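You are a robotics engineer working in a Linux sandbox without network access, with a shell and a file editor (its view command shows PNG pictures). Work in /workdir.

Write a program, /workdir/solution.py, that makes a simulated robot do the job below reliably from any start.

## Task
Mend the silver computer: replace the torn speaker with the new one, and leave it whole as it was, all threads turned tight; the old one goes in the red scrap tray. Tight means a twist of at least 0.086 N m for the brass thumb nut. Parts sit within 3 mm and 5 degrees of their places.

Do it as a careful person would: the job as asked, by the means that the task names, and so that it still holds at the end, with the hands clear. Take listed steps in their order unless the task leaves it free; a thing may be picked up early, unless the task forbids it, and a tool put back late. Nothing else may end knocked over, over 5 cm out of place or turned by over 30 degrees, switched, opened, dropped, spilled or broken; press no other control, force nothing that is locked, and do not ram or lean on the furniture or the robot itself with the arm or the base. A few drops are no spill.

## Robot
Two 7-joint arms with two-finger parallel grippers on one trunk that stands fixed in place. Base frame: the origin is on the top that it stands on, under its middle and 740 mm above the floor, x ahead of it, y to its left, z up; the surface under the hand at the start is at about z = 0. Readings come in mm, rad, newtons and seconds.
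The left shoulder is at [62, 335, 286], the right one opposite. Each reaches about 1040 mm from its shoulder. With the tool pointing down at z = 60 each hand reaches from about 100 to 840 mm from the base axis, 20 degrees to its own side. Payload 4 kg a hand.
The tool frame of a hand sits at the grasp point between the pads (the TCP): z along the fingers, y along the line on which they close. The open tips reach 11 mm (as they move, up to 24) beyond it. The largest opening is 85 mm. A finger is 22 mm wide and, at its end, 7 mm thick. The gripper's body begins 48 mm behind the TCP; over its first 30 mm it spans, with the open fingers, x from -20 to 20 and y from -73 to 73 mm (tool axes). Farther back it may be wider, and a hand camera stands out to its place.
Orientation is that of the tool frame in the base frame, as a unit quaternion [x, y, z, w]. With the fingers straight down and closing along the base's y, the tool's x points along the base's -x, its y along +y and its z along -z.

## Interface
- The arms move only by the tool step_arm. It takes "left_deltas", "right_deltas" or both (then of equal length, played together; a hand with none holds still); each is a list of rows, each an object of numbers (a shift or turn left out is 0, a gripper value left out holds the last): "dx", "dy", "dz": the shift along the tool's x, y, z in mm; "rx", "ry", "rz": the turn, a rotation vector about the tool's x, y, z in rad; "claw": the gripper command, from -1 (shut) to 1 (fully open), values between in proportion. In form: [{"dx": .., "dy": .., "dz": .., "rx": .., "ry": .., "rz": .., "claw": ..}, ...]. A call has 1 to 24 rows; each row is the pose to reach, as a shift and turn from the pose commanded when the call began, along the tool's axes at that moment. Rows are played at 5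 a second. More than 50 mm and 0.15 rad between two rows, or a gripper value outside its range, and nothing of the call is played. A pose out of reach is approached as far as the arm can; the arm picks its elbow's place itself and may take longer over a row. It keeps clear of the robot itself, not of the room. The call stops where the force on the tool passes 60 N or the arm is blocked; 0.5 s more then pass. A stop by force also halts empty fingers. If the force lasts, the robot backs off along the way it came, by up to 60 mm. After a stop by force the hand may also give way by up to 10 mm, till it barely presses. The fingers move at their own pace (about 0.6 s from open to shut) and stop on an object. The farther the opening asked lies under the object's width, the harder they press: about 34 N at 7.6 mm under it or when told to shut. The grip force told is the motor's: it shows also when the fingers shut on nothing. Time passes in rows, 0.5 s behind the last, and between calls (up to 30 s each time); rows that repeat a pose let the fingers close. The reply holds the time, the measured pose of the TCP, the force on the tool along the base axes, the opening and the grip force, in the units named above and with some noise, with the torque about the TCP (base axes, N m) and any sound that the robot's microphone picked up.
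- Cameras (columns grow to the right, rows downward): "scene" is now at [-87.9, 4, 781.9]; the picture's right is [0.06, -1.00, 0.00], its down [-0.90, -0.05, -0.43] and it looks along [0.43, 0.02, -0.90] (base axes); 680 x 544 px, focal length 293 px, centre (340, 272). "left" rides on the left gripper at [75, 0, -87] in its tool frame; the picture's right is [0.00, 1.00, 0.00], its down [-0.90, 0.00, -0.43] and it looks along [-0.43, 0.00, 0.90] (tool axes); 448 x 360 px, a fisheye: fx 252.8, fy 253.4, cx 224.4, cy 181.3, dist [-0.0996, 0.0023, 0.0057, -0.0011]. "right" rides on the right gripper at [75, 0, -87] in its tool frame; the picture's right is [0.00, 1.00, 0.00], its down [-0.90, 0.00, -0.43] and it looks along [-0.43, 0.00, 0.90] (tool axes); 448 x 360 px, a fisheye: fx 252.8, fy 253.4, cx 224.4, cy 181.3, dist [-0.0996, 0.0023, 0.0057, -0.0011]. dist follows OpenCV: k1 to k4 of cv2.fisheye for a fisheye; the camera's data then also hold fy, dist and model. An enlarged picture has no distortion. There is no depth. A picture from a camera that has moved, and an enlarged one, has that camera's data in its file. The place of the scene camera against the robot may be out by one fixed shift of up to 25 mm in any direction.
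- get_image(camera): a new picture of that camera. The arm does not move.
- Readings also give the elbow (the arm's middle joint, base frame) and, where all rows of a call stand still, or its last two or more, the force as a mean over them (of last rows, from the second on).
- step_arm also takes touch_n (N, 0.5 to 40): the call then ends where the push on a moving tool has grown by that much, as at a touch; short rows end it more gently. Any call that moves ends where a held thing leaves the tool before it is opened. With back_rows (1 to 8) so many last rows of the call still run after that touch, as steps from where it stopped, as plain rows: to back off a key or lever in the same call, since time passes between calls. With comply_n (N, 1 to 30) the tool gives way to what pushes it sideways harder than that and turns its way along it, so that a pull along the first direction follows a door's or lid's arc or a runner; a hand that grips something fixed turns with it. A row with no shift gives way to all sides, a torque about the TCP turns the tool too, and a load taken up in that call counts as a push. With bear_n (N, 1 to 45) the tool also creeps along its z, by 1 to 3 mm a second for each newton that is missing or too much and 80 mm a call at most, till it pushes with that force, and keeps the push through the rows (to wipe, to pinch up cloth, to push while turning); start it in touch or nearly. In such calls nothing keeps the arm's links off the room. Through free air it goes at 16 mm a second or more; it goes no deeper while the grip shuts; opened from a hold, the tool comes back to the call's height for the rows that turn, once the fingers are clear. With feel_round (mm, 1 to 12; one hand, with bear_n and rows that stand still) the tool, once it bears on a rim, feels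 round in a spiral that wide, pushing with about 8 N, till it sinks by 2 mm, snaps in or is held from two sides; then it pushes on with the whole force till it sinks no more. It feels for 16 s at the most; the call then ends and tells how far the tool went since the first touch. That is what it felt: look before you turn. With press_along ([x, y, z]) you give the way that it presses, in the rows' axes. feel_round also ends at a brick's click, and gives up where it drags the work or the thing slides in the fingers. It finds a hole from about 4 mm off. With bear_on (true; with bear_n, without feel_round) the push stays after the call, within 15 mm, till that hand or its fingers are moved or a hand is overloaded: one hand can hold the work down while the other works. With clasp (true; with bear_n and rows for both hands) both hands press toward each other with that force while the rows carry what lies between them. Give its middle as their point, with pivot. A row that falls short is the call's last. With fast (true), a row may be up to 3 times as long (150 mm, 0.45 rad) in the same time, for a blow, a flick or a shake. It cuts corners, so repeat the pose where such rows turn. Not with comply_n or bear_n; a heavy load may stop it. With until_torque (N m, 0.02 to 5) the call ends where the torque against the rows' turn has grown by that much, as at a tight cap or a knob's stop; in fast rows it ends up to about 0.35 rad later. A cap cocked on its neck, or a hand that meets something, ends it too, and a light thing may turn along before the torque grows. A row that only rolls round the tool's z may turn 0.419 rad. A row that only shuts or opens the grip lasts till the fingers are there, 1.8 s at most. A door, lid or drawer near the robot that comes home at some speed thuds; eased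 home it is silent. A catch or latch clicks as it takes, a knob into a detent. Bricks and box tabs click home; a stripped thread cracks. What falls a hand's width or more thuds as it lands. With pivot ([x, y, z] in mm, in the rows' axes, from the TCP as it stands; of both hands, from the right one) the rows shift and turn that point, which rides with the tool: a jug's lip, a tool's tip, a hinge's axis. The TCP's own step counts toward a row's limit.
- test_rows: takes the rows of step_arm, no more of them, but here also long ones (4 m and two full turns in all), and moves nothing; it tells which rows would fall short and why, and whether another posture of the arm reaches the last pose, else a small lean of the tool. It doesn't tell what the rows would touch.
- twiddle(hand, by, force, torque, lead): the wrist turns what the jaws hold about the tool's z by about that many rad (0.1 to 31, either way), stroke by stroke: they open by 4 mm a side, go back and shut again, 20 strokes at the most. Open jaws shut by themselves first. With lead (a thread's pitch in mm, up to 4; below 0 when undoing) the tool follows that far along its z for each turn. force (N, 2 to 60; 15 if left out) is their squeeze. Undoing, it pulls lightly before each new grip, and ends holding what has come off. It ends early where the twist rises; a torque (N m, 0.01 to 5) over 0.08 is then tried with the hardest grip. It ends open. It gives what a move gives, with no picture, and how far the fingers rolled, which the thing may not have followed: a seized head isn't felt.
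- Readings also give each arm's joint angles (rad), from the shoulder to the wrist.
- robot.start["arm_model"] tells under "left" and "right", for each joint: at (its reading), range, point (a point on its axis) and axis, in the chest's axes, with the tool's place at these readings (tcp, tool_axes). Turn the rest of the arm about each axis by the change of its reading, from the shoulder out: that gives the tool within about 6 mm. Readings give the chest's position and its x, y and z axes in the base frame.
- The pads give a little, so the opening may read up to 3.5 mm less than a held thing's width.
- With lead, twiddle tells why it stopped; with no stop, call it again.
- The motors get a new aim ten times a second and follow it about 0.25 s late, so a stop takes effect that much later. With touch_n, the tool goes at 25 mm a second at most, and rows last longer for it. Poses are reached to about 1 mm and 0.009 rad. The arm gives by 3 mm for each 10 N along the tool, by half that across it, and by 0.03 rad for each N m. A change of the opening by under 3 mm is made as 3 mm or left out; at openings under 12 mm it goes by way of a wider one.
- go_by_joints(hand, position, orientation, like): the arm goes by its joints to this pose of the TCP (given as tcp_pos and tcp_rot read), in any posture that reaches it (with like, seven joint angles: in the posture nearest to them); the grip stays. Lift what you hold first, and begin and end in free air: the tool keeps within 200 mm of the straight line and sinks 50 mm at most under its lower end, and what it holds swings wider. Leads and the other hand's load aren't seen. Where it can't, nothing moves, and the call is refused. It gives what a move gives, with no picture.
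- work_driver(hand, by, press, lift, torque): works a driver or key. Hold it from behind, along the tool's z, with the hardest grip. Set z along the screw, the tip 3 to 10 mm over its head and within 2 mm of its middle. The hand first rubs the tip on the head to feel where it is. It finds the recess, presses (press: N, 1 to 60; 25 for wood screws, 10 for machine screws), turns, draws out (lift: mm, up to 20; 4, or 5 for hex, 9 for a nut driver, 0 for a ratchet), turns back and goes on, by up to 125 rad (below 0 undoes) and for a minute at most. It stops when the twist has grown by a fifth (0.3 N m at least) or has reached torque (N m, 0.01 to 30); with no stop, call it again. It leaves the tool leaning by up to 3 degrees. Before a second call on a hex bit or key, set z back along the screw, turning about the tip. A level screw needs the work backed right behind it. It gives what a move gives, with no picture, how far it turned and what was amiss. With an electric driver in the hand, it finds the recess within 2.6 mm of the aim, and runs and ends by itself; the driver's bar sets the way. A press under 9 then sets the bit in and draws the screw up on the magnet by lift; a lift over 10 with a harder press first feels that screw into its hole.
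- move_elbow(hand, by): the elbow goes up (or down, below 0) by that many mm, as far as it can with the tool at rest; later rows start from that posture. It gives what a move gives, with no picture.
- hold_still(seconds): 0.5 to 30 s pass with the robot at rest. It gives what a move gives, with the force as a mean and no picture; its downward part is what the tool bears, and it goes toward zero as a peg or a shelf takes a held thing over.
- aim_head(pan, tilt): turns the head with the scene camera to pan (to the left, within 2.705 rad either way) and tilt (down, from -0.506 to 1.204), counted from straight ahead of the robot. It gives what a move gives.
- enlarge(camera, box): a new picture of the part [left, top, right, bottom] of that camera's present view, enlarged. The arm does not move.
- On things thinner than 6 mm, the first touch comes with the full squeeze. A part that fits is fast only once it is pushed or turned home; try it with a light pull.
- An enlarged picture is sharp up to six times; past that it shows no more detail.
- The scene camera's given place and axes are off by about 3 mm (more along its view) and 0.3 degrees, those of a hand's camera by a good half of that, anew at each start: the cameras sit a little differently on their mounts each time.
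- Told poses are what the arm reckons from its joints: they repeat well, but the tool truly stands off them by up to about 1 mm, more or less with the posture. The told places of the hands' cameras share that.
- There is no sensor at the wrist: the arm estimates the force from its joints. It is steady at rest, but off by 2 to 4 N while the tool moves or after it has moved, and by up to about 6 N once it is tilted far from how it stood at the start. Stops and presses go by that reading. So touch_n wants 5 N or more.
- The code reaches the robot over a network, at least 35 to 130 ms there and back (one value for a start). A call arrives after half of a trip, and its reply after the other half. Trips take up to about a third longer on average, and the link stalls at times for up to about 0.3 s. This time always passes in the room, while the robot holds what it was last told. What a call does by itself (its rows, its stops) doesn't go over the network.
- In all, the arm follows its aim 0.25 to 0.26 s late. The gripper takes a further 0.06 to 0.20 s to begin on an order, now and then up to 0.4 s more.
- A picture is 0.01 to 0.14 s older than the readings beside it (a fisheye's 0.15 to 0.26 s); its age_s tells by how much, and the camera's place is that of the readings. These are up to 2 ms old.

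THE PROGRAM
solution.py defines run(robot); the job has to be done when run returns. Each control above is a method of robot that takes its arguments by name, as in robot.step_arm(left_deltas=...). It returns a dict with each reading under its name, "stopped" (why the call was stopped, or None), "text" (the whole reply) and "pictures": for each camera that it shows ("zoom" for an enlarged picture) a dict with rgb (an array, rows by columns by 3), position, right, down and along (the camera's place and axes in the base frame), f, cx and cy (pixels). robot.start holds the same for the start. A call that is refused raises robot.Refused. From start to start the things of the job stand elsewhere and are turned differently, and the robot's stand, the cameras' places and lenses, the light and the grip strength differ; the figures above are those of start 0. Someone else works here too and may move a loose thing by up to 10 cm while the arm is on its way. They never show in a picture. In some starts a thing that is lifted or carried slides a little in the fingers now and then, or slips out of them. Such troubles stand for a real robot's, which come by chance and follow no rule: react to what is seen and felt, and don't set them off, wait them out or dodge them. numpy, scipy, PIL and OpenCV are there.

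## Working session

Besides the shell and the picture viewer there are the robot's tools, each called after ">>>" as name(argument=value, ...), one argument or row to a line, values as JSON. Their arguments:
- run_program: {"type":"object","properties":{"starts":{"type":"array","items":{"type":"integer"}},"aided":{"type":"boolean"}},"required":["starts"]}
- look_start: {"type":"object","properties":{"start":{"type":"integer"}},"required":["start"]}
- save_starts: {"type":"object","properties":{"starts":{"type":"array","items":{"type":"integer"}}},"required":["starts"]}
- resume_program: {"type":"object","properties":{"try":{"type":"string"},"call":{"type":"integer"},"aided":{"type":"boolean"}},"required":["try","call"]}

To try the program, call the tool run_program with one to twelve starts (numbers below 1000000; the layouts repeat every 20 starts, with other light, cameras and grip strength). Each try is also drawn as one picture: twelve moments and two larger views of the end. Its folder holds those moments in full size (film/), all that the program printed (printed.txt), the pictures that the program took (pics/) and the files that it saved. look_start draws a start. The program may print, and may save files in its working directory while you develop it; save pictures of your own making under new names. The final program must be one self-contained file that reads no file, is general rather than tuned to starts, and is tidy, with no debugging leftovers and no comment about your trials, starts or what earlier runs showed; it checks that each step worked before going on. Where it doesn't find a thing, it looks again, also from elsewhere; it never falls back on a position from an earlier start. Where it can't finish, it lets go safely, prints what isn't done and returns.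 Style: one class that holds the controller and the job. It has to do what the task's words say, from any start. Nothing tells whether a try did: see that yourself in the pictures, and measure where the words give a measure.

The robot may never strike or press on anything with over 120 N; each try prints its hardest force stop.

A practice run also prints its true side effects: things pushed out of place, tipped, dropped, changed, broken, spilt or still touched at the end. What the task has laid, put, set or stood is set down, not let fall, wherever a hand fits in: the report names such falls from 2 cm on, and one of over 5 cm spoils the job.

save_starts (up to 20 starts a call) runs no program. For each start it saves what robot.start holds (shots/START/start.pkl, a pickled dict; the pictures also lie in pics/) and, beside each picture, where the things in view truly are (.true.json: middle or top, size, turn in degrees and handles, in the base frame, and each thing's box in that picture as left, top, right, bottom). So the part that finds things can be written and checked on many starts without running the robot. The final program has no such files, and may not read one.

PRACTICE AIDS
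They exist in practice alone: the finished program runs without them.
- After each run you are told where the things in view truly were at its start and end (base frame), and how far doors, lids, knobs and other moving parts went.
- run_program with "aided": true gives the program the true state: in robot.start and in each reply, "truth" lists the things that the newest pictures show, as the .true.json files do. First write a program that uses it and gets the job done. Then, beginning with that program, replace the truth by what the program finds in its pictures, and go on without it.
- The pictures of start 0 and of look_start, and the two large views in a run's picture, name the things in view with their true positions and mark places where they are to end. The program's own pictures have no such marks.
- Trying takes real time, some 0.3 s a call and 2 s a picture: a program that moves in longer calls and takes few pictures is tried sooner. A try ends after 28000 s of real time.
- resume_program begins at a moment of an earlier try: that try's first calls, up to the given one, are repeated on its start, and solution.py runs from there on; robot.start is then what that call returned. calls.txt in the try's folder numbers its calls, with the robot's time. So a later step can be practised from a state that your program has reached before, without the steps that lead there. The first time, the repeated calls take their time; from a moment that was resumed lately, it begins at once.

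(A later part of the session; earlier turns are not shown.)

```bash
cd /workdir; cat src/c_things.py
```

```text
# ---------------------------------------------------------------- the things
# The computer's frame lies on the bench under the middle between its two studs, with x toward its
# main board. A part's frame lies under its middle, with the computer's axes when it is in its seat.


def edges(*walls, shade=EITHER):
    return np.vstack([wall(*row, shade) for row in walls])


CASE = np.vstack([
    edges((62, 94, 62, 14, 14.4, 14.4), (62, 10, 62, -76, 17.5, 14.2), (61.9, -83, 61.9, -109, 14.7, 14.7),
          (-53, 87, 50, 86.9, 24, 14.3), (53.5, 91, 53.5, 130, 23.5, 14.9), shade=DARK),
    edges((-61.7, 130, -61.8, -109, 24.3, 8.5), (-48, -121.5, 55, -121.5, 24.9, 8),
          (-15.1, -36.4, -15.1, -67.4, 18.9, 18.4), (45, -67.4, 45, -36.4, 18.9, 13.6)),
    edges((37, 44.9, 51, 44.9, 25.5, 25.5), (51, 60.9, 37, 60.9, 25.5, 25.5), (52, 46, 52, 60, 25.5, 25.5),
          shade=LIGHT),
    ring(-48, 0, 4, 24.8, 24.8, LIGHT), ring(48, 0, 4, 24.8, 24.8, LIGHT)])
SPEAKER = shifted(np.vstack([
    edges((28.1, 77.6, 20.7, 74.3, 24.7, 17), (20.5, 70.7, 23, 60.7, 24.7, 18.1), (23.3, 57.6, 25.4, 20.6, 24.8, 18.1),
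          (21.7, 16.2, -24.2, 20.1, 24.8, 17.2), (-34.5, 9.6, -34.5, -3.4, 25.2, 16.7),
          (-24.3, -18, -9.2, -20, 23.7, 21.1), (-4.8, -24.4, -5, -87.4, 24, 19.8), (-2.3, -106.7, 17.7, -109.5, 24, 22),
          (21.9, -92.4, 22.8, -76.4, 24.1, 21.3), (24.9, -72.3, 34.8, -73.4, 23.9, 21.3),
          (37.6, -70.4, 37.6, -50.4, 24, 20), (34.4, -7.4, 34.5, 5.6, 25.1, 17.5), (33.9, 14.6, 32.4, 40.6, 25.2, 19.5),
          (32, 43.6, 29.9, 74.6, 25.4, 19.1), shade=DARK),
    ring(14.1, -41.3, 15.2, 24.9, 24.9, LIGHT, 3), ring(14.1, -41.3, 11.6, 24.9, 24.9, DARK, 3),
    block(-30.2, 7.9, -2.2, 17, 25.4, 25.4, LIGHT)]), (-1.7, 16, -15))
SLOTS = 9.3 * np.arange(8) - 32.55
GUARD = np.vstack([block(-28.4, -40.85, 28.4, 40.85, 11.5, 9.3, corner=3)]
                  + [wall(-17 * side, y + 3.45 * side, 17 * side, y + 3.45 * side, 11.5, 9.3, pitch=5)
                     for y in SLOTS for side in (-1, 1)])
LINK = block(-15.8, -7.9, 15.8, 7.9, 8.2, 0, pitch=1.5)
NUT = np.vstack([ring(0, 0, 7.55, 9, 0), ring(0, 0, 7.5, 9, 9), ring(0, 0, -2.3, 9, 9)])
BRACKET = np.vstack([piece for side in (-1, 1) for piece in (
    wall(24 * side, -6.4 * side, 40 * side, -6.4 * side, 2.4, 1.5),
    wall(40 * side, 6.4 * side, 24 * side, 6.4 * side, 2.4, 1.5),
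    wall(20 * side, 6.25 * side, -20 * side, 6.25 * side, 8.2, 1.5),
    ring(48 * side, 0, 6.9, 2.9, 0.1, arc=(-30 - 90 * side, 210 - 90 * side)), ring(48 * side, 0, -2.5, 2.9, 2.9))])
TRAY = block(-54.2, -114.2, 54.2, 114.2, 19.5, 0, LIGHT, corner=10, pitch=4)

# A tint weighs the logarithms of red, green and blue, and adds a constant. A thing shows it at its spots.
RED, GREEN, BRASS, NOT_RED = (1, -0.5, -0.5, 0), (-0.5, 1, -0.5, 0), (0, 1, -1, 0), (-1, 0.5, 0.5, 0.3)

BOARD = 8.0
TRAY_FLOOR = 12.0
PITCH = 0.7
THREAD = 4.4
TIGHT = 0.14


def grid(xs, ys, z):
    return [(x, y, z) for x in xs for y in ys]


def make_hold(x, y, tips, yaw, width, opening=None):
    """A way to take a part: the fingertips' place and the tool's turn in its frame, and its width there."""
    return SimpleNamespace(pose=frame(x, y, tips + tip(width), yaw) @ DOWN, width=width, opening=opening or width + 11)


def make_thing(name, shape, spin=180, tint=None, spots=None, least=0.55, **facts):
    """Spin is half the turn after which it looks the same; least is how well a picture of it must match."""
    return SimpleNamespace(name=name, shape=shape, spin=spin, tint=tint, spots=spots, least=least, pose=None, lost=True,
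                           **facts)


def make_part(name, shape, seat, park, holds, proud=1.5, **looks):
    """Seat and park, where it waits, are in the computer's frame.

    The first hold is the one that has room in the seat. Proud is how far above its seat the part may
    come to rest before it is pushed or turned home.
    """
    return make_thing(name, shape, seat=frame(*seat), park=frame(*park), holds=[make_hold(*hold) for hold in holds],
                      proud=proud, seated=True, misses=0, hold=None, held=None, **looks)


def make_speaker(name, tint, park):
    holds = [(14.1, -43, 6.5, -90.5, 43, 53), (14.1, -43, 4, -90.5, 43), (-1.7, 17, 4, -90, 69),
             (26, 58, 4, -85, 10), (6.5, -78, 6, -90, 27)]
    return make_part(name, SPEAKER, (1.7, -16, 15), park, holds, tint=tint, spots=grid((-28, -18, -8), (26, 31), 10.4))


def make_bracket():
    holds = [(x, 0, tips, -180, 12.8, 24) for x, tips in ((0, 2.3), (-14, 2.3), (14, 2.3), (-34, 0.5), (34, 0.5))]
    return make_part('bracket', BRACKET, (0, 0, 25.3), (340, -460), holds, spin=90, tint=NOT_RED,
                     spots=grid((-16, -8, 0, 8, 16), (-3, 3), 8.2))


def make_nut(name, x, park):
    holds = [(0, 0, 1.7, -90, 14.5, 24)] + [(0, 0, 3, yaw, 14.5, 20) for yaw in (-180, -90, -135, -45)]
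    return make_part(name, NUT, (x, 0, 28), park, holds, 5.9, spin=0, tint=BRASS, spots=grid((-3.5, 3.5), (-3.5, 3.5), 9))


def make_guard():
    holds = [(0, y, tips, -90, 56.8, opening) for y, tips, opening in ((20.2, 6.3, 69), (0, 7, 66), (-25, 7, 66), (28, 8, 64))]
    return make_part('guard', GUARD, (15, -68.7, 17), (335, -365), holds, 2.8, spin=90, tint=GREEN,
                     spots=grid((-25, 25), (-28, 0, 28), 11.5))


def make_link():
    holds = [(0, 0, 2, -90, 31.6, 42), (0, 0, 3, -180, 15.8), (0, 0, 4.5, -90, 31.6, 38), (0, 0, 4.5, -180, 15.8, 22)]
    return make_part('link', LINK, (36, 52.85, 25.3), (245, -490), holds, 2.8, spin=90, tint=NOT_RED, least=0.7,
                     spots=grid((-12, 0, 12), (-4, 4), 8.2))
```

```bash
cd /workdir; cat src/d_vis.py
```

```text
# ---------------------------------------------------------------- seeing
# A slack tells how far a fit may leave the pose it began at, along and about the thing's own axes.

LYING = (4, 4, 0.3, 0.002, 0.002, 0.06)
LEFT = (2, 2, 1.0, 0.02, 0.02, 0.04)
FALLEN = (5, 5, 4.0, 0.1, 0.1, 0.1)


def camera_of(picture):
    """The told pose of a picture's camera."""
    pose = np.eye(4)
    axes = np.column_stack([picture['right'], picture['down'], picture['along']])
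    pose[:3, :3] = Rotation.from_matrix(axes).as_matrix()
    pose[:3, 3] = picture['position']
    return pose


def make_view(picture, camera, tool=None, opening=None):
    """A picture with its camera's pose; where the fingers are in it, it is marked as hidden."""
    pixels = cv2.GaussianBlur(picture['rgb'].astype(np.float32), (0, 0), 0.7)
    view = SimpleNamespace(picture=picture, pixels=pixels, camera=camera, tool=tool,
                           hidden=np.zeros(pixels.shape[:2], np.uint8))
    if tool is not None:
        end, half = tip(opening), opening / 2
        for side in (-1, 1):
            pad = [(11, half - 0.3, end), (11, half + 7.5, end), (11, half - 0.3, end - 38), (11, half + 12, end - 12),
                   (11, half + 16, end - 38)]
            links = [(17, half + 3, end - 42), (14, half + 18, end - 33), (14, 70, -52), (20, min(half + 3, 13), -70)]
            for limb in (pad, links):
                hide(view, carry(tool, [(x * front, y * side, z) for x, y, z in limb for front in (-1, 1)]))
        hide(view, carry(tool, [(x, y, z) for x in (-20, 20) for y in (-40, 40) for z in (-48, -70)]))
    return view


def tint_of(colours, tint):
    return np.log(colours + 20) @ np.float32(tint[:3]) + tint[3]


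def in_tint(view, tint):
    """The same view, in which only what has a tint is bright."""
    pixels = np.clip(tint_of(view.pixels, tint), 0.15, 0.55) * 400
    return SimpleNamespace(**{**vars(view), 'pixels': np.dstack([pixels] * 3)})


def hide(view, points):
    """Marks what lies behind the convex body around these points as hidden."""
    between = np.linspace(0, 1, 4)[:, None, None, None]
    sparse = points[::max(1, len(points) // 12)]
    points = np.vstack([points, (between * sparse[:, None] + (1 - between) * sparse[None]).reshape(-1, 3)])
    outline = cv2.convexHull(np.round(np.clip(project(view, points), -5000, 5000)).astype(np.int32))
    cv2.fillConvexPoly(view.hidden, outline, 1)


def project(view, points):
    """The columns and rows at which points of the base frame show."""
    local = (np.asarray(points, float) - view.camera[:3, 3]) @ view.camera[:3, :3]
    lens, across = view.picture, np.hypot(local[..., 0], local[..., 1]) + 1e-9
    if 'dist' in lens:
        angle = np.minimum(np.arctan2(across, local[..., 2]), 1.7)
        scale = angle * np.polyval([*lens['dist'][::-1], 1], angle ** 2) / across
    else:
        scale = 1 / np.maximum(local[..., 2], 1.0)
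    focal = [lens['f'], lens.get('fy', lens['f'])]
    return local[..., :2] * scale[..., None] * focal + [lens['cx'] - 0.5, lens['cy'] - 0.5]


def sample(view, points, pixels=None):
    """The colours at a two-dimensional array of points, and whether each point can be seen."""
    places = project(view, points).astype(np.float32)
    colours = cv2.remap(view.pixels if pixels is None else pixels, places, None, cv2.INTER_LINEAR,
                        borderMode=cv2.BORDER_REPLICATE)
    return colours, cv2.remap(view.hidden, places, None, cv2.INTER_NEAREST, borderValue=1) == 0


def pixel_size(view, point):
    """The width in mm that a pixel covers at a point."""
    step = project(view, point + view.camera[:3, 0]) - project(view, point)
    return 1 / np.maximum(np.linalg.norm(step, axis=-1), 1e-3)


def outline_of(view, shape, pose):
    """The points of a shape that outline it for this camera, and their normals."""
    normals = np.column_stack([shape[:, 4:6], np.zeros(len(shape))]) @ pose[:3, :3].T
    tops, feet = carry(pose, shape[:, :3]), carry(pose, shape[:, [0, 1, 3]])
    facing = np.sum((view.camera[:3, 3] - tops) * normals, axis=1) > 0
    return np.where(facing[:, None], feet, tops), normals


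def edge_directions(view, centre, z, half, step):
    """A level map of the edges around a centre: twice their normal's angle, as a complex number."""
    fine = step / 2
    line = np.arange(-2 * half, 2 * half + 1) * fine
    x, y = np.meshgrid(centre[0] + line, centre[1] + line, indexing='ij')
    blur = 0.5 * fine / pixel_size(view, np.array([centre[0], centre[1], z]))
    pixels = cv2.GaussianBlur(view.pixels, (0, 0), min(blur, 6)) if blur > 0.7 else view.pixels
    colours, seen = sample(view, np.dstack([x, y, np.full_like(x, z)]), pixels)
    colours = np.log(colours + 25)
    slope = (cv2.Sobel(colours, -1, 0, 1) + 1j * cv2.Sobel(colours, -1, 1, 0)) / 8
    square = slope ** 2 * cv2.erode(seen.astype(np.uint8), np.ones((3, 3)))[..., None]
    real, imag, power = (cv2.GaussianBlur(part.sum(axis=2), (0, 0), 1.0)[::2, ::2]
                         for part in (square.real, square.imag, np.abs(square)))
    return (real + 1j * imag) / (power + 0.003)


def tint_at(view, tint, points):
    """How strongly a two-dimensional array of points shows a tint; unseen points count as not at all."""
    colours, seen = sample(view, points)
    return tint_of(colours, tint) * seen


def has_tint(view, thing, pose):
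    return thing.tint is None or np.percentile(tint_at(view, thing.tint, carry(pose, thing.spots)[None]), 70) > 0.15


def search(view, thing, around, reach, turn, step, count):
    """The poses within a reach and a turn of a given one at which a thing matches the picture best."""
    shape = thing.shape[::max(1, len(thing.shape) // 110)]
    centre = around[:3, 3]
    radii = np.hypot(shape[:, 0], shape[:, 1])
    span = int(np.ceil(reach / step))
    half, width = span + int(radii.max() / step) + 12, 2 * span + 1
    turns = int(np.ceil(np.radians(turn) * np.sqrt(np.mean(radii ** 2)) / step))
    maps, best, best_yaw = {}, np.full((width, width), -1.0), np.zeros((width, width))
    if thing.tint is not None:
        line = np.arange(-half, half + 1) * step
        level = np.dstack(np.broadcast_arrays(line[:, None], line, thing.spots[0][2])) + centre
        tinted = np.clip(cv2.dilate(tint_at(view, thing.tint, level), np.ones((3, 3))) / 0.2, 0.3, 1)
    for yaw in np.linspace(-turn, turn, 2 * turns + 1):
        points, normals = outline_of(view, shape, around @ frame(yaw=yaw))
        cells = np.round((points[:, :2] - centre[:2]) / step).astype(int) + half - span
        phases = (unit(normals[:, :2]) @ [1, -1j]).astype(np.complex64) ** 2
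        total = np.zeros((width, width), np.complex64)
        for (i, j), layer, phase in zip(cells, np.round(points[:, 2] / (2 * step)), phases):
            if layer not in maps:
                maps[layer] = edge_directions(view, centre, 2 * step * layer, half, step)
            total += phase * maps[layer][i:i + width, j:j + width]
        if thing.tint is not None:
            cells = np.round((carry(around @ frame(yaw=yaw), thing.spots) - centre)[:, :2] / step).astype(int)
            total *= np.mean([tinted[i:i + width, j:j + width] for i, j in cells + half - span], axis=0)
        better = total.real / len(shape) > best
        best[better], best_yaw[better] = total.real[better] / len(shape), yaw
    peaks = np.argwhere(best >= cv2.dilate(best, np.ones((5, 5))))
    peaks = sorted(peaks, key=lambda cell: -best[tuple(cell)])[:count]
    return [frame(*((cell - span) * step)) @ around @ frame(yaw=best_yaw[tuple(cell)]) for cell in peaks]


def measure(view, shape, pose, reach):
    """For each sample in sight: how far across the line of sight the picture's edge lies from it."""
    points, normals = outline_of(view, shape, pose)
    tangents = np.cross(pose[:3, 2], normals)
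    across = unit(np.cross(points - view.camera[:3, 3], tangents))
    across *= np.sign(np.sum(across * normals, axis=1))[:, None]
    sizes = pixel_size(view, points)
    in_sight = sample(view, points[None])[1][0]
    step = max(0.06, 0.5 * np.median(sizes[in_sight])) if in_sight.any() else 1.0
    half = max(3, int(np.ceil(reach / step)))
    offsets = np.arange(-half - 3, half + 4) * step
    lines = points[:, None] + offsets[:, None] * across[:, None]
    colours = sum(sample(view, lines + along * step * tangents[:, None])[0] for along in (-3, 0, 3)) / 3
    slope = colours[:, 4:] - colours[:, :-4]
    strength = np.linalg.norm(slope, axis=2)
    left, middle, right = strength[:, :-2], strength[:, 1:-1], strength[:, 2:]
    contrast = middle / (colours[:, 3:-3].mean(axis=2) + 30)
    right_way = slope[:, 1:-1].sum(axis=2) * shape[:, 6:7] >= 0
    peak = (middle >= left) & (middle > right) & (contrast > 0.06) & right_way
    merit = peak * contrast / (contrast + 0.25) * np.exp(-(offsets[3:-3] / (half * step)) ** 2)
    pick = np.arange(len(shape)), merit.argmax(axis=1)
    curve = np.minimum(left[pick] - 2 * middle[pick] + right[pick], -1e-6)
    gap = offsets[3:-3][pick[1]] + step * np.clip((left[pick] - right[pick]) / (2 * curve), -0.5, 0.5)
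    return SimpleNamespace(points=points, across=across, gap=gap, in_sight=in_sight,
                           found=in_sight & (merit[pick] > 0), noise=0.1 + 0.35 * sizes)


def motion_terms(edges, pose):
    """How the gaps that were found close with a shift and a turn along the axes of a pose."""
    across = edges.across[edges.found] @ pose[:3, :3]
    arms = (edges.points[edges.found] - pose[:3, 3]) @ pose[:3, :3]
    return np.hstack([across, np.cross(arms, across)])


def solve(terms, gaps, noise, drift, slack, reach):
    """The robust least-squares step; drift is how far the unknowns have left what was expected."""
    step, prior = np.zeros(terms.shape[1]), 1 / np.asarray(slack, float) ** 2
    for width in (reach, reach / 2, reach / 4, reach / 4):
        weights = min(1, 40 / max(1, len(gaps))) / noise ** 2 / (1 + ((gaps - terms @ step) / (noise + width)) ** 2) ** 2
        step = np.linalg.solve(terms.T * weights @ terms + np.diag(prior), terms.T * weights @ gaps - prior * drift)
    return step


def joined(measured, name):
    return np.concatenate([getattr(edges, name)[edges.found] for edges in measured])


def refine(views, shape, pose, slack, reach=1.6):
    """Fits a shape to the pictures, within a slack along and about each of its own axes.

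    Gives the pose, the share of the shape that is in sight, and the share of that which matches.
    """
    drift = np.zeros(6)
    for width in (reach, reach, reach / 2, 0.6, 0.5):
        measured = [measure(view, shape, pose, width) for view in views]
        terms = np.vstack([motion_terms(edges, pose) for edges in measured])
        step = solve(terms, joined(measured, 'gap'), joined(measured, 'noise'), drift, slack, width)
        pose, drift = pose @ rigid(step[:3], step[3:]), drift + step
    close = np.abs(joined(measured, 'gap') - terms @ step) < 0.1 + 1.5 * joined(measured, 'noise')
    in_sight = [edges.in_sight.sum() for edges in measured]
    return SimpleNamespace(pose=pose, seen=max(in_sight) / len(shape), match=close.sum() / max(1, sum(in_sight)))


def look_alikes(view, shape, pose):
    """Poses at other heights and tilts, in which a shape looks about the same to this camera."""
    poses = []
    for tilt in ((0, 0, 0), (0.2, 0, 0), (-0.2, 0, 0), (0, 0.2, 0), (0, -0.2, 0)):
        fit = refine([view], shape, pose @ rigid((0, 0, 0), tilt), (5, 5, 8, 0.03, 0.03, 0.1), 4.0)
        ray = fit.pose[:3, 3] - view.camera[:3, 3]
        if fit.match > 0.45:
            poses += [frame(*(ray / ray[2] * (z - fit.pose[2, 3]))) @ fit.pose for z in range(0, 40, 5)]
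    return poses
```

```bash
cd /workdir; sed -n 1,400p src/e_job.py
```

```text
# ---------------------------------------------------------------- the robot and the job

SHOULDERS = {'left': np.array([62.0, 335.0]), 'right': np.array([62.0, -335.0])}
NEAREST, FARTHEST = 245, 685
MIDDLE_TURNS = {'left': 150, 'right': -145}
EASY_TURNS = {'left': 90, 'right': 125}
RESTS = {'left': frame(400, 540, 350, 150) @ DOWN, 'right': frame(520, -280, 220, -90) @ DOWN}
LOOKOUTS = [(260, 90), (310, -140), (430, -160), (420, 60), (360, -330), (530, -300), (230, 230)]
HOVER = 73.0
STROKE = (-290, 30)
STROKE_RISE = PITCH * (STROKE[1] - STROKE[0]) / 360


def stretch(hand, pose):
    """The level distance of a pose from a shoulder."""
    return np.linalg.norm(pose[:2, 3] - SHOULDERS[hand])


class SpeakerRepair:
    """Takes the computer apart down to its speaker, and puts it together again with the new one."""

    def __init__(self, robot):
        self.robot, self.readings, self.hand = robot, dict(robot.start), 'left'
        self.load, self.snapped = None, False
        self.told_mounts = {hand: inv(self.tool_of(hand)) @ camera_of(robot.start['pictures'][hand])
                            for hand in SHOULDERS}
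        self.mounts = dict(self.told_mounts)
        self.aim = self.tool
        self.old = make_speaker('torn speaker', RED, (440, -420))
        self.new = make_speaker('new speaker', GREEN, (42, -238, BOARD))
        self.nuts = [make_nut('near thumb nut', -48, (205, -435)), make_nut('far thumb nut', 48, (250, -435))]
        self.clips = [make_guard(), make_link()]
        self.covers = [make_bracket(), *self.nuts, *self.clips]
        self.parts = [self.old, self.new, *self.covers]
        self.computer = make_thing('computer', CASE)
        self.tray = make_thing('scrap tray', TRAY, 90, least=0.8)
        self.bench = make_thing('bench', None)
        self.mark(self.new, False)

    # ------------------------------------------------------------ the arms

    def call(self, control, **arguments):
        reply = getattr(self.robot, control)(**arguments)
        self.readings.update(reply)
        for sound in re.findall(r'\b(snap|pop)\b', reply['text']):
            self.snapped = sound == 'snap'
        return reply

    def tool_of(self, hand):
        return rigid(self.readings[hand + '_tcp_pos'], Rotation.from_quat(self.readings[hand + '_tcp_rot']).as_rotvec())

    @property
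    def tool(self):
        return self.tool_of(self.hand)

    @property
    def opening(self):
        return self.readings[self.hand + '_opening']

    @property
    def joints(self):
        return np.array(self.readings[self.hand + '_joint angles'])

    @property
    def wrist(self):
        """The tool's turn about the vertical, counted on past half a turn as the last joint has it."""
        rough = MIDDLE_TURNS[self.hand] + np.degrees(self.joints[6]) * (1 if self.hand == 'right' else -1)
        return rough + wrap(yaw_of(self.aim) - rough)

    def play(self, rows, end, **options):
        """Plays rows that lead to a pose, and gives why they were stopped, if they were.

        Rows count from the commanded pose, which is not told. The aim follows it by reckoning. That
        drifts with the length of the way, so the aim is drawn by as much toward the measured pose.
        """
        stopped = self.call('step_arm', **{self.hand + '_deltas': rows}, **options)['stopped'] or ''
        share = min(1.0, np.linalg.norm(end[:3, 3] - self.aim[:3, 3]) / 100)
        off = inv(end) @ self.tool
        astray = np.linalg.norm(off[:3, 3]) > 4 or np.linalg.norm(turn_of(off)) > 0.04
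        if 'measured' in stopped or (astray and 'touch_n' not in options):
            self.aim = self.tool
        elif stopped:
            self.aim = at_height(end, self.tool[2, 3])
        else:
            self.aim = end @ rigid(share * off[:3, 3], share / 3 * turn_of(off))
        if self.load and ('left the tool' in stopped or self.opening < self.load.hold.width / 2):
            part = self.load
            self.let_go()
            raise RuntimeError(f'the {part.name} slipped out of the fingers')
        return stopped

    def follow(self, poses, opening=None, **options):
        claw = {} if opening is None else {'claw': opening / 42.5 - 1}
        for first in range(0, len(poses), 22):
            piece = poses[first:first + 22]
            rows = [dict(zip(('dx', 'dy', 'dz', 'rx', 'ry', 'rz'), map(float, [*step[:3, 3], *turn_of(step)])), **claw)
                    for step in inv(self.aim) @ piece]
            stopped = self.play(rows, piece[-1], **options)
            if stopped:
                return stopped
        return ''

    def grip(self, opening):
        self.play([{'claw': opening / 42.5 - 1}], self.aim)

    def roll(self, wrist, **options):
        angle = float(np.radians(self.wrist - wrist))
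        count = int(abs(angle) / 0.418) + 1
        rows = [{'rz': angle * (i + 1) / count} for i in range(count)]
        return self.play(rows, self.aim @ rigid((0, 0, 0), (0, 0, angle)), **options)

    def plumb(self, goal, pace=5, **options):
        """Goes up or down to a pose, on the vertical through it."""
        heights = np.linspace(self.aim[2, 3], goal[2, 3], int(abs(goal[2, 3] - self.aim[2, 3]) / pace) + 2)
        return self.follow([at_height(goal, z) for z in heights[1:]], **options)

    def lower(self, goal, force=6, beyond=3.0):
        """Goes down to a pose by touch, and gives how far above it the tool came to rest."""
        if self.aim[2, 3] < goal[2, 3] + 15 or not self.plumb(raised(goal, 12), touch_n=force + 2):
            self.plumb(raised(goal, -beyond), 1.5, touch_n=force)
        return self.tool[2, 3] - goal[2, 3]

    def rise(self):
        if self.aim[2, 3] < HOVER - 3 and self.plumb(at_height(self.aim, HOVER), touch_n=15):
            raise RuntimeError('the hand is caught')

    def travel(self, goal, opening=None):
        """Goes to a pose in free air, over everything on the bench and not too near the shoulder."""
        self.rise()
        start, middle = self.aim, MIDDLE_TURNS[self.hand]
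        turn = wrap(yaw_of(goal) - yaw_of(start))
        if abs(turn) > 20:
            turn = middle + wrap(yaw_of(goal) - middle) - self.wrist
        shift, lean = goal[:3, 3] - start[:3, 3], turn_of(inv(frame(yaw=turn) @ start) @ goal)
        count = int(max(np.linalg.norm(shift) / 30, (np.radians(abs(turn)) + np.linalg.norm(lean)) / 0.13)) + 1
        poses = []
        for share in np.linspace(0, 1, count + 1)[1:-1]:
            pose = frame(yaw=turn * share) @ start @ rigid((0, 0, 0), lean * share)
            pose[:3, 3] = start[:3, 3] + shift * share
            poses.append(self.within_reach(pose))
        for leg in np.array_split(poses + [goal] * 3, int(abs(turn) / 50) + 1):
            if count > 5:
                self.lift_elbow()
            if self.follow(leg, opening):
                raise RuntimeError(f'the {self.hand} hand was stopped on its way')
        if np.linalg.norm(self.tool[:3, 3] - goal[:3, 3]) > 6:
            raise RuntimeError(f'the {self.hand} hand did not get where it was to go')

    def within_reach(self, pose):
        out, length = unit(pose[:2, 3] - SHOULDERS[self.hand]), stretch(self.hand, pose)
        return frame(*out * (np.clip(length, NEAREST, FARTHEST) - length)) @ pose

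    def lift_elbow(self):
        """Turning the tool swings the elbow sideways; this brings it back over the arm, away from the walls."""
        shoulder = SHOULDERS[self.hand]
        ahead, elbow = unit(self.aim[:2, 3] - shoulder), self.readings[self.hand + '_elbow'][:2] - shoulder
        if abs(ahead[0] * elbow[1] - ahead[1] * elbow[0]) > 70:
            self.call('move_elbow', hand=self.hand, by=300)
            self.aim = self.tool

    def rest(self):
        self.travel(at_height(self.aim, max(130, self.aim[2, 3])))
        self.travel(RESTS[self.hand])

    def use(self, hand):
        """Takes the hand at work out of the way, and turns the other arm's shoulder forward if it leans back."""
        if hand != self.hand:
            self.rest()
            self.hand, self.aim = hand, self.tool_of(hand)
        if self.joints[1] < 0 and self.aim[2, 3] > 200:
            self.rest()
            like = wrap(self.joints * [1, -1, 1, 1, 1, 1, 1] + [np.pi, 0, np.pi, 0, 0, 0, 0], 2 * np.pi)
            self.call('go_by_joints', hand=hand, position=self.readings[hand + '_tcp_pos'],
                      orientation=self.readings[hand + '_tcp_rot'], like=like.tolist())
            self.aim = self.tool

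    # ------------------------------------------------------------ finding things

    def look(self):
        """A picture of the hand's camera; what the hand holds is measured in it, and then hidden."""
        picture = self.call('get_image', camera=self.hand)['pictures'][self.hand]
        tool = camera_of(picture) @ inv(self.told_mounts[self.hand])
        tool[:3, 3] = self.tool[:3, 3]
        view = make_view(picture, tool @ self.mounts[self.hand], tool, self.opening)
        if self.load:
            self.measure_load(view)
            hide(view, carry(tool @ self.load.held, corners_of(self.load.shape)))
        return view

    def measure_load(self, view):
        """Finds how the held part sits: between the pads it can slide, and pitch about their line."""
        part = self.load
        axes = np.abs(part.held[:3, :3].T)
        slack = np.concatenate([axes @ [2.0, 0.5, 0.3], axes @ [0.008, 0.03, 0.012]])
        fit = refine([view], part.shape, view.tool @ part.held, slack, 2.0)
        if fit.match < 0.65:
            slides = [rigid((x, 0, z), (0, pitch, 0)) for x in (-6, -3, 0, 3, 6) for z in (0, 3, 6)
                      for pitch in (-0.16, -0.08, 0, 0.08, 0.16)]
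            fits = [refine([view], part.shape, view.tool @ slide @ part.held, slack, 2.0) for slide in slides]
            best = max(fits, key=lambda other: other.match * other.seen)
            fit = best if best.match > fit.match + 0.15 else fit
        part.lost = fit.match < 0.45
        if not part.lost:
            part.held = inv(view.tool) @ fit.pose
        return fit

    def mark(self, part, seated):
        """Notes whether a part is in the computer, whose edges change with it."""
        part.seated, shape = seated, CASE
        for other in self.parts:
            if other.seated:
                size = np.abs(other.shape[:, :2]).max(axis=0) + 2
                under = np.all(np.abs(shape[:, :2] - other.seat[:2, 3]) < size, axis=1) & (other in self.covers)
                shape = np.vstack([shape[~under], shifted(other.shape, other.seat[:3, 3])])
        self.computer.shape = shape

    def best_fit(self, thing, views, poses, slack, reach):
        """The best of the fits that begin at these poses and pass for the thing, if any does."""
        twins = [self.computer.pose @ nut.seat if nut.seated else nut.pose
                 for nut in self.nuts if thing in self.nuts and nut is not thing]
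        fits = [refine(views, thing.shape, pose, slack, reach) for pose in poses]
        fits = [fit for fit in fits if fit.seen > 0.3 and fit.match > thing.least
                and any(has_tint(view, thing, fit.pose) for view in views)
                and all(apart(fit.pose, twin) > 8 for twin in twins)]
        return max(fits, key=lambda fit: fit.match * np.sqrt(fit.seen), default=None)

    def spot(self, thing, view, slack=LYING):
        """Looks for a thing about where it is believed to be, and notes its pose."""
        view = in_tint(view, RED) if thing is self.tray else view
        fit = self.best_fit(thing, [view], [thing.pose], slack, 2.0)
        if fit is None or fit.match < 0.75:
            poses = search(view, thing, thing.pose, 14, min(thing.spin, 6), 1.0, 3)
            fit = self.best_fit(thing, [view], [thing.pose] + poses, slack, 2.0)
        thing.lost = fit is None
        if thing.lost:
            raise RuntimeError(f'the {thing.name} is not where it was')
        thing.pose = fit.pose
        return fit

    def sight(self, thing, views):
        """Looks for a thing anywhere under the hand, and notes its pose if it is there.

        A part may lie on anything and lean, which shows in two pictures from places a little apart.
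        """
        views = [in_tint(view, RED) if thing is self.tray else view for view in views]
        x, y = np.mean([view.tool[:2, 3] + view.camera[:2, 3] for view in views], axis=0) / 2
        yaw = 0.0 if thing.pose is None or thing in self.nuts else yaw_of(thing.pose)
        step = np.clip(np.abs(thing.shape[:, :2]).max() / 35, 1.2, 3.0)
        heights = (4, 20) if thing in self.parts else (BOARD if thing is self.tray else 0,) * 2
        found = [(view, pose) for view, z in zip(views, heights)
                 for pose in search(view, thing, frame(x, y, z, yaw), 170, thing.spin, step, 6)]
        if thing in self.parts:
            poses = [other for view, pose in found for other in look_alikes(view, thing.shape, pose)]
            fit = self.best_fit(thing, views, poses, FALLEN, 2.5)
        else:
            fit = self.best_fit(thing, views, [pose for _, pose in found], LYING, 1.5 * step + 1)
        if fit is None or fit.seen < 0.6:
            return None
        if thing.pose is not None and apart(thing.pose, fit.pose) > 20:
            thing.misses = 0
        thing.pose, thing.lost = fit.pose, False
        for level in (0, BOARD, TRAY_FLOOR):
            if abs(fit.pose[2, 3] - level) < 2 and tilt_of(fit.pose) < 3:
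                thing.pose = levelled(fit.pose, level)
        return fit

    def seek(self, *things):
        """Looks from one place after another, the nearest first, till none of these things is lost."""
        places, last = list(LOOKOUTS), things[0].pose
        if last is not None:
            places = sorted(places + [tuple(last[:2, 3] - [0, 20])], key=lambda place: apart(frame(*place), last))
        for x, y in places:
            if any(thing.lost for thing in things):
                if self.load is None:
                    self.use('right')
                views = []
                for aside in (-35, 35):
                    place = self.within_reach(frame(x + aside, y - aside, 170, -90) @ DOWN)
                    self.travel(place, None if self.load else 85)
                    views.append(self.look())
                for thing in things:
                    if thing.lost:
                        self.sight(thing, views)
        missing = [thing.name for thing in things if thing.lost]
        if missing:
            raise RuntimeError(f'the {" and the ".join(missing)} could not be found')

    def hover(self, thing, place, opening=None):
        """Brings the tool, or what it holds, over a place on a thing, and gives the tool's pose for that place."""
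        def goal():
            return thing.pose @ place @ (inv(self.load.held) if self.load else np.eye(4))

        self.seek(thing)
        self.travel(at_height(goal(), max(HOVER, goal()[2, 3] + 18)), opening)
        view = self.look()
        if thing is not self.bench:
            self.spot(thing, view)
        if apart(self.aim, goal()) > 2 or np.linalg.norm(turn_of(inv(self.aim) @ goal())) > 0.03:
            self.travel(at_height(goal(), self.aim[2, 3]))
        return goal()

    def overlook(self, x, y, yaw):
        """Gives the pose at which the computer shows from a place above it."""
        self.travel(self.computer.pose @ frame(x, y, 85, yaw) @ DOWN, 85)
        return self.spot(self.computer, self.look(), (3, 3, 3, 0.002, 0.002, 0.03)).pose

    def align_camera(self, shown, true):
        """Corrects where the camera sits on the hand, by how far it has just misplaced the computer."""
        error = (shown[:3, 3] - true[:3, 3]) @ self.tool[:3, :3]
        if np.linalg.norm(error) > 8:
            raise RuntimeError('the computer has moved between two looks')
        self.mounts[self.hand] = rigid(-error) @ self.mounts[self.hand]
        self.computer.pose = true

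    def survey(self):
        """Finds the things, and from two opposite views of the computer how the camera really sits."""
        self.seek(self.computer)
        first, second = self.overlook(20, 0, 0), self.overlook(-20, 0, -180)
        middle = (first[:3, 3] + second[:3, 3]) / 2
        self.align_camera(at_height(second, middle[2]), frame(*middle[:2], 0, yaw_of(second)))
        self.bench.pose, self.bench.lost = self.computer.pose, False
        self.seek(self.new, self.tray)

    # ------------------------------------------------------------ handling parts

    def choose_hold(self, part):
        """Gives a hold for a loose part, after each miss another, and brings the hand for it into use."""
        choices = []
        for hold in part.holds:
            goal = part.pose @ hold.pose
            hand = 'left' if stretch('right', goal) < NEAREST and stretch('left', goal) < FARTHEST else 'right'
            awkward = abs(wrap(yaw_of(goal) - MIDDLE_TURNS[hand])) > EASY_TURNS[hand]
            if hold is not part.holds[0] or (hand == 'right' and not awkward):
                choices.append((hand, SimpleNamespace(**{**vars(hold), 'pose': hold.pose @ frame(yaw=180 * awkward)})))
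        hand, hold = choices[part.misses % len(choices)]
        self.use(hand)
        if hand == 'left':
            known = self.computer.pose
            self.align_camera(self.overlook(60, -60, MIDDLE_TURNS[hand]), known)
        return hold

    def fetch(self, part):
        """Takes a part from wherever it is, and lifts it clear."""
        if self.load is part:
            return
        if part.seated:
            part.hold = part.holds[0]
            goal = self.hover(self.computer, part.seat @ part.hold.pose, part.hold.opening)
            part.pose = self.computer.pose @ part.seat
        else:
            self.seek(part)
            part.hold = self.choose_hold(part)
            goal = self.hover(part, part.hold.pose, part.hold.opening)
        part.lost, part.misses = True, part.misses + 1
        if self.lower(goal, beyond=0) > 2.5:
            raise RuntimeError(f'the fingers met something on the way to the {part.name}')
        part.held = inv(part.hold.pose)
        if part in self.nuts and apart(goal, self.computer.pose @ part.seat) < 3:
            self.unscrew(part)
        else:
            self.close_on(part)
            part.held = rigid((inv(self.tool) @ goal)[:3, 3] * [1, 0, 1]) @ part.held
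        self.load = part
        self.mark(part, False)
        if self.plumb(raised(self.aim, 12), 2, touch_n=12):
            self.let_go()
            raise RuntimeError(f'the {part.name} does not come away')
        part.lost, part.misses = False, 0

    def close_on(self, part):
        self.grip(0)
        if abs(self.opening - part.hold.width) > 4:
            self.grip(part.hold.opening)
            raise RuntimeError(f'the fingers did not close on the {part.name}')

    def let_go(self):
        """Opens the fingers; the part counts as lost till it is seen again."""
        part, self.load = self.load, None
        part.pose, part.lost = self.tool @ part.held, True
        self.grip(part.hold.opening)

    def set_down(self, part, thing, places):
        """Stands the held part on the first of these places on a thing that is within reach and free."""
        for place in places:
            if stretch(self.hand, thing.pose @ place) < FARTHEST and self.lower(self.hover(thing, place), beyond=6) < 5:
                self.let_go()
                part.pose = levelled(part.pose, (thing.pose @ place)[2, 3])
                self.rise()
                self.spot(part, self.look())
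                return
        raise RuntimeError(f'there is no free place for the {part.name}')

    def park(self, part):
        """Lays a part aside; the new speaker is turned so that the right hand can take it as it has to."""
        turn = frame(yaw=125 - yaw_of(part.hold.pose) if part is self.new else 0)
        places = [frame(x, y) @ part.park @ turn for x, y in ((0, 0), (0, -50), (50, -50))]
        self.set_down(part, self.bench, places + [frame(68, -175, BOARD) @ turn])

    def holds_well(self, part):
```

```bash
cd /workdir; sed -n 401,900p src/e_job.py; cat dev/dbg.py
```

```text
        """Whether the right hand has a part as it needs it for the seat."""
        off = part.held @ part.holds[0].pose
        return (self.hand == 'right' and not part.lost and np.all(np.abs(off[:3, 3]) < [6, 3, 3.5])
                and np.linalg.norm(turn_of(off)) < 0.09)

    def present(self, part):
        """Brings a part over its seat, laying it aside to take it anew where needed, and gives the tool's goal."""
        for _ in range(4):
            self.fetch(part)
            if self.holds_well(part):
                goal = self.hover(self.computer, part.seat)
                if self.holds_well(part):
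                    return goal
            self.park(part)
        raise RuntimeError(f'the {part.name} cannot be taken as it has to')

    def pulls_free(self):
        """Pulls lightly at what is in the fingers; if that holds fast, the tool goes back."""
        start = self.aim
        if not self.plumb(raised(start, 7), 1.5, touch_n=6):
            return True
        self.plumb(at_height(self.aim, start[2, 3]))
        return False

    def unscrew(self, nut):
        """Turns a nut off its stud, stroke by stroke, and ends holding it."""
        free = (self.computer.pose @ nut.seat @ nut.holds[0].pose)[2, 3] + THREAD
        height = self.aim[2, 3]
        for _ in range(14):
            self.roll(STROKE[0])
            self.close_on(nut)
            self.roll(STROKE[1])
            height += STROKE_RISE
            if height > free - 0.3 and self.pulls_free():
                return
            self.grip(nut.hold.opening)
            self.plumb(at_height(self.aim, min(height, free)))
        raise RuntimeError(f'the {nut.name} does not come off')

    def start_thread(self, nut):
        """Turns the held nut about its own axis till its thread has caught."""
        axis = levelled(self.aim @ nut.held, 0)

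        def turn_to(wrist):
            turns = np.linspace(0, wrist - self.wrist, int(abs(wrist - self.wrist) / 7.5) + 2)[1:]
            self.follow([axis @ frame(yaw=turn) @ inv(axis) @ self.aim for turn in turns])

        for _ in range(3):
            self.plumb(raised(self.aim, -1))
            turn_to(STROKE[0])
            if not self.pulls_free():
                return
            turn_to(STROKE[1])
            self.lower(raised(self.aim, -7), 8)
        raise RuntimeError(f'the thread of the {nut.name} does not catch')

    def run_down(self, nut):
        """Spins a nut that has caught down its stud."""
        stud = self.computer.pose @ nut.seat @ nut.hold.pose
        for stroke in range(1, 6):
            self.plumb(frame(*stud[:2, 3], stud[2, 3] + THREAD - stroke * STROKE_RISE, yaw_of(self.aim)) @ DOWN)
            self.roll(STROKE[1])
            self.close_on(nut)
            stopped = self.roll(STROKE[0], until_torque=0.2)
            self.grip(nut.hold.opening)
            if stopped:
                return

    def press_home(self, clip):
        """Presses a part that lies in its seat into its catches, with the shut fingertips."""
        top = self.computer.pose @ clip.seat @ frame(z=clip.shape[:, 2].max() + tip(0), yaw=-90) @ DOWN
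        self.travel(at_height(top, HOVER), 0)
        self.lower(top)
        for force in (22, 32):
            if not self.snapped:
                self.plumb(raised(self.aim, -18), 1, touch_n=force)
        self.rise()
        self.grip(clip.hold.opening)

    def check_seat(self, part, above):
        """Looks whether a part lies in its seat, or no more than so far above it."""
        view = self.look()
        self.spot(part, view, LEFT)
        self.spot(self.computer, view)
        off = inv(self.computer.pose @ part.seat) @ part.pose
        if np.any(np.abs(off[:3, 3]) > [1.8, 1.8, above]) or np.linalg.norm(turn_of(off)) > 0.05:
            raise RuntimeError(f'the {part.name} does not sit in its seat')

    # ------------------------------------------------------------ the steps

    def take_off(self, part):
        self.fetch(part)
        self.park(part)

    def in_tray(self, part):
        inside = np.abs(carry(inv(self.tray.pose) @ part.pose, part.shape[:, :3])[:, :2]) < [53, 113]
        return inside.all() and part.pose[2, 3] < TRAY_FLOOR + 4

    def scrap(self, part):
        if not part.seated and self.load is None:
            self.seek(part, self.tray)
            if self.in_tray(part):
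                return
        self.fetch(part)
        turn = 180 * (abs(wrap(yaw_of(self.tray.pose @ part.hold.pose) - MIDDLE_TURNS[self.hand])) > 90)
        self.set_down(part, self.tray, [frame(yaw=turn) @ frame(-0.4 * part.hold.pose[0, 3], 0, TRAY_FLOOR - BOARD)])
        if not self.in_tray(part):
            raise RuntimeError(f'the {part.name} is not inside the tray')

    def fit(self, part):
        """Puts a part into its seat."""
        if part.seated:
            return
        goal = self.present(part)
        self.snapped = False
        for x, y in ((0, 0), (0, 0.9), (0, -0.9), (0.9, 0), (-0.9, 0)):
            if self.lower(frame(x, y) @ goal, 8) < part.proud:
                break
            self.plumb(raised(self.aim, 4), 4)
        else:
            self.park(part)
            raise RuntimeError(f'the {part.name} does not go into its seat')
        if part in self.nuts:
            self.start_thread(part)
            self.let_go()
            part.pose, part.lost = self.computer.pose @ part.seat, False
            self.mark(part, True)
            self.run_down(part)
            return
        self.let_go()
        self.rise()
        self.check_seat(part, part.proud)
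        if part in self.clips:
            self.press_home(part)
            self.check_seat(part, 1.5)
            if not self.snapped:
                raise RuntimeError(f'the {part.name} did not snap in')
        self.mark(part, True)

    def tighten(self, nut):
        """Turns a nut tight; a second try must find that it does not go on turning."""
        if self.aim[2, 3] > HOVER - 3:
            self.lower(raised(self.hover(self.computer, nut.seat @ nut.hold.pose, nut.hold.opening), 1), beyond=0)
        for attempt in range(6):
            reply = self.call('twiddle', hand=self.hand, by=14, lead=PITCH, force=18, torque=TIGHT)
            self.aim = self.tool
            if attempt and 'twist' in reply['text'] and abs(reply['fingers rolled']) < 0.6:
                self.rise()
                return
        self.rise()
        raise RuntimeError(f'the {nut.name} does not get tight')

    def attempt(self, step, *arguments):
        """Tries a step till it has worked, a dozen times at the most."""
        for _ in range(12):
            try:
                step(*arguments)
                return True
            except (RuntimeError, self.robot.Refused) as trouble:
                print(f'Trouble: {trouble}.')
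        return False

    def clear_hands(self):
        """Sets down on the spot what is still held, and takes the hand away."""
        if self.load is not None:
            self.lower(at_height(self.aim, 20))
            self.let_go()
        self.rest()

    def run(self):
        steps = [('find the things', self.survey)]
        steps += [(f'take off the {part.name}', self.take_off, part) for part in self.covers[::-1]]
        steps += [('lay the torn speaker in the scrap tray', self.scrap, self.old)]
        for part in (self.new, *self.covers):
            steps += [(f'fit the {part.name}', self.fit, part)]
            if part in self.nuts:
                steps += [(f'tighten the {part.name}', self.tighten, part)]
        while steps and self.attempt(*steps[0][1:]):
            steps.pop(0)
        if self.load is not None:
            self.attempt(self.take_off, self.load)
        self.attempt(self.clear_hands)
        print('Not done: ' + '; '.join(step[0] for step in steps) + '.' if steps else 'The speaker is replaced.')


def run(robot):
    SpeakerRepair(robot).run()


# ======== development only
import pickle, time, traceback, random
def fmt(p): return 'None' if p is None else f'({p[0,3]:.1f},{p[1,3]:.1f},{p[2,3]:.1f} y{yaw_of(p):.1f} t{tilt_of(p):.1f})'
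NAMES={'torn speaker':'torn speaker','new speaker':'new speaker','bracket':'speaker bracket','near thumb nut':'brass thumb nut','far thumb nut':'brass thumb nut','guard':'green speaker guard','link':'white speaker link','computer':'silver computer','scrap tray':'red scrap tray'}
DROP=0
class Debug(SpeakerRepair):
    def __init__(s, robot):
        s.f=open('log.txt','w'); s.n=0; s.t0=time.time(); s.views=[]; s.truth=[]; s.drops={}; s.rng=random.Random(int(sum(robot.start['pictures']['right']['rgb'][100:110].ravel().tolist())))
        super().__init__(robot)
    def log(s,*a): print(f"{s.n:4d} {s.readings['time_s']:6.1f}",*a,file=s.f,flush=True)
    def call(s,control,**kw):
        s.n+=1
        if s.n>2500 or time.time()-s.t0>LIMIT: raise SystemError('budget used up')
        r=super().call(control,**kw)
        if control=='get_image': s.truth=r.get('truth') or []
        e=[l[:230] for l in r['text'].split('\n') if not l.startswith(('left_','right_','left joints','right joints','chest','head','time','truth'))]
        if control!='get_image':
            o={k:(len(v) if k.endswith('deltas') else v) for k,v in kw.items()}
            s.log('   ',control[:5],' '.join(f'{k[:7]}={v}' for k,v in o.items()),fmt(s.tool),'F',s.readings[s.hand+'_contact_force'],'o',s.opening,s.arm(),'|'.join(e).replace('the force on the tool changed by as much as was asked; the commanded pose','TOUCH'))
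        return r
    def arm(s):
        S=np.append(SHOULDERS[s.hand],286); W=carry(s.tool,[0,0,-310]); E=np.array(s.readings[s.hand+'_elbow'])
        a=unit(W-S); up=unit(np.array([0,0,1])-a*a[2]); e=E-S
        return f"sw{np.degrees(np.arctan2(e@np.cross(a,up),e@up)):.0f} ey{E[1]:.0f} J"+','.join(f'{np.degrees(j):.0f}' for j in s.readings[s.hand+'_joint angles'])
    def true(s,thing,pose):
        c=[t for t in s.truth if t['name']==NAMES.get(thing.name) and 'centre' in t]
        if not c or pose is None: return ''
        t=min(c,key=lambda t:np.hypot(*(np.array(t['centre'][:2])-pose[:2,3])))
        q=frame(*t['centre'][:2],t['foot_top_z'][0],t['yaw']+90)
        if thing is s.computer: q=q@frame(-58,-59,-8)
        h=t['size'][2]/2*(thing is not s.computer)
        d=carry(pose,[0,0,h])-q[:3,3]; d[2]=pose[2,3]-q[2,3] if t['tilt']<2 else carry(pose,[0,0,h])[2]-t['centre'][2]
        return f"TRUE {fmt(q)} tilt {t['tilt']} ERR {d[0]:.1f} {d[1]:.1f} {d[2]:.1f} {wrap(yaw_of(pose)-yaw_of(q),2*thing.spin or 1e-3):.1f}"
    def look(s):
        s.vn=len(s.views); s.views.append(None); view=super().look()
        pickle.dump(dict(picture=view.picture,camera=view.camera,tool=view.tool,opening=s.opening,truth=s.truth),open(f'v{s.vn:03d}.pkl','wb'))
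        return view
    def keep(s,kind,thing,before,fit,**more):
        with open('fits.pkl','ab') as f: pickle.dump(dict(n=s.vn,kind=kind,name=thing.name,before=before,fit=fit and vars(fit),seated=[p.name for p in s.parts if p.seated],load=s.load and (s.load.name,s.load.held),poses={t.name:t.pose for t in [s.computer,s.tray,*s.parts]},**more),f)
        p=fit.pose if fit else before
        s.log(f'v{s.vn} {kind} {thing.name}', (f'{fmt(fit.pose)} seen {fit.seen:.2f} match {fit.match:.2f}' if fit else 'NOT FOUND'), s.true(thing,p))
    def spot(s,thing,view,*a):
        b=thing.pose; fit=None
        try: fit=super().spot(thing,view,*a); return fit
        finally: s.keep('spot',thing,b,fit)
    def sight(s,thing,views):
        b=thing.pose; t=time.process_time(); fit=super().sight(thing,views); s.keep('sight',thing,b,fit); s.log(f'      cpu {time.process_time()-t:.1f}'); return fit
    def measure_load(s,view):
        b=view.tool@s.load.held; fit=super().measure_load(view); s.keep('load',s.load,b,fit)
        d=s.load.held@s.load.hold.pose; s.log('      in hand',np.round(d[:3,3],1),np.round(np.degrees(turn_of(d)),1)); return fit
    def lower(s,goal,*a,**k):
        g=super().lower(goal,*a,**k); s.log(f'  lower gap {g:.1f} off {np.round(s.tool[:2,3]-goal[:2,3],1)}'); return g
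    def choose_hold(s,part):
        h=super().choose_hold(part); s.log('  hold',s.hand,fmt(h.pose),h.width,'misses',part.misses); return h
    def follow(s,poses,opening=None,**o):
        if DROP and s.load and not o and opening is None and len(poses)>3 and apart(poses[0],poses[-1])>60 and s.drops.get(s.load.name,0)<DROP and s.rng.random()<0.6:
            s.drops[s.load.name]=s.drops.get(s.load.name,0)+1
            k=s.rng.randrange(0,min(len(poses)-3,18)); piece=poses[:k+2]
            rows=[dict(zip(('dx','dy','dz','rx','ry','rz'),map(float,[*q[:3,3],*turn_of(q)]))) for q in inv(s.aim)@np.array(piece)]
            for r in rows[k:]: r['claw']=(s.load.hold.width+8)/42.5-1
            s.log('DROP',s.load.name,fmt(poses[k]))
            part=s.load; s.load=None; s.play(rows,piece[-1]); s.load=part; s.let_go()
            raise RuntimeError(f'the {part.name} was dropped on purpose')
        return super().follow(poses,opening,**o)
    def attempt(s,step,*a):
        s.log('=====',step.__name__,*[x.name for x in a],f'real {time.time()-s.t0:.0f}')
        if STOP and (step.__name__,*[x.name for x in a])==STOP: raise SystemExit
        def wrapped(*b):
            try: step(*b)
            except Exception as e: s.log('!!!!!',repr(e)[:200]); raise
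        return super().attempt(wrapped,*a)
def run(robot):
    d=Debug(robot)
    try:
        if STOP=='exp': exp(d)
        else: d.run()
    except SystemExit: pass
    print('calls',d.n,'real',round(time.time()-d.t0))
```

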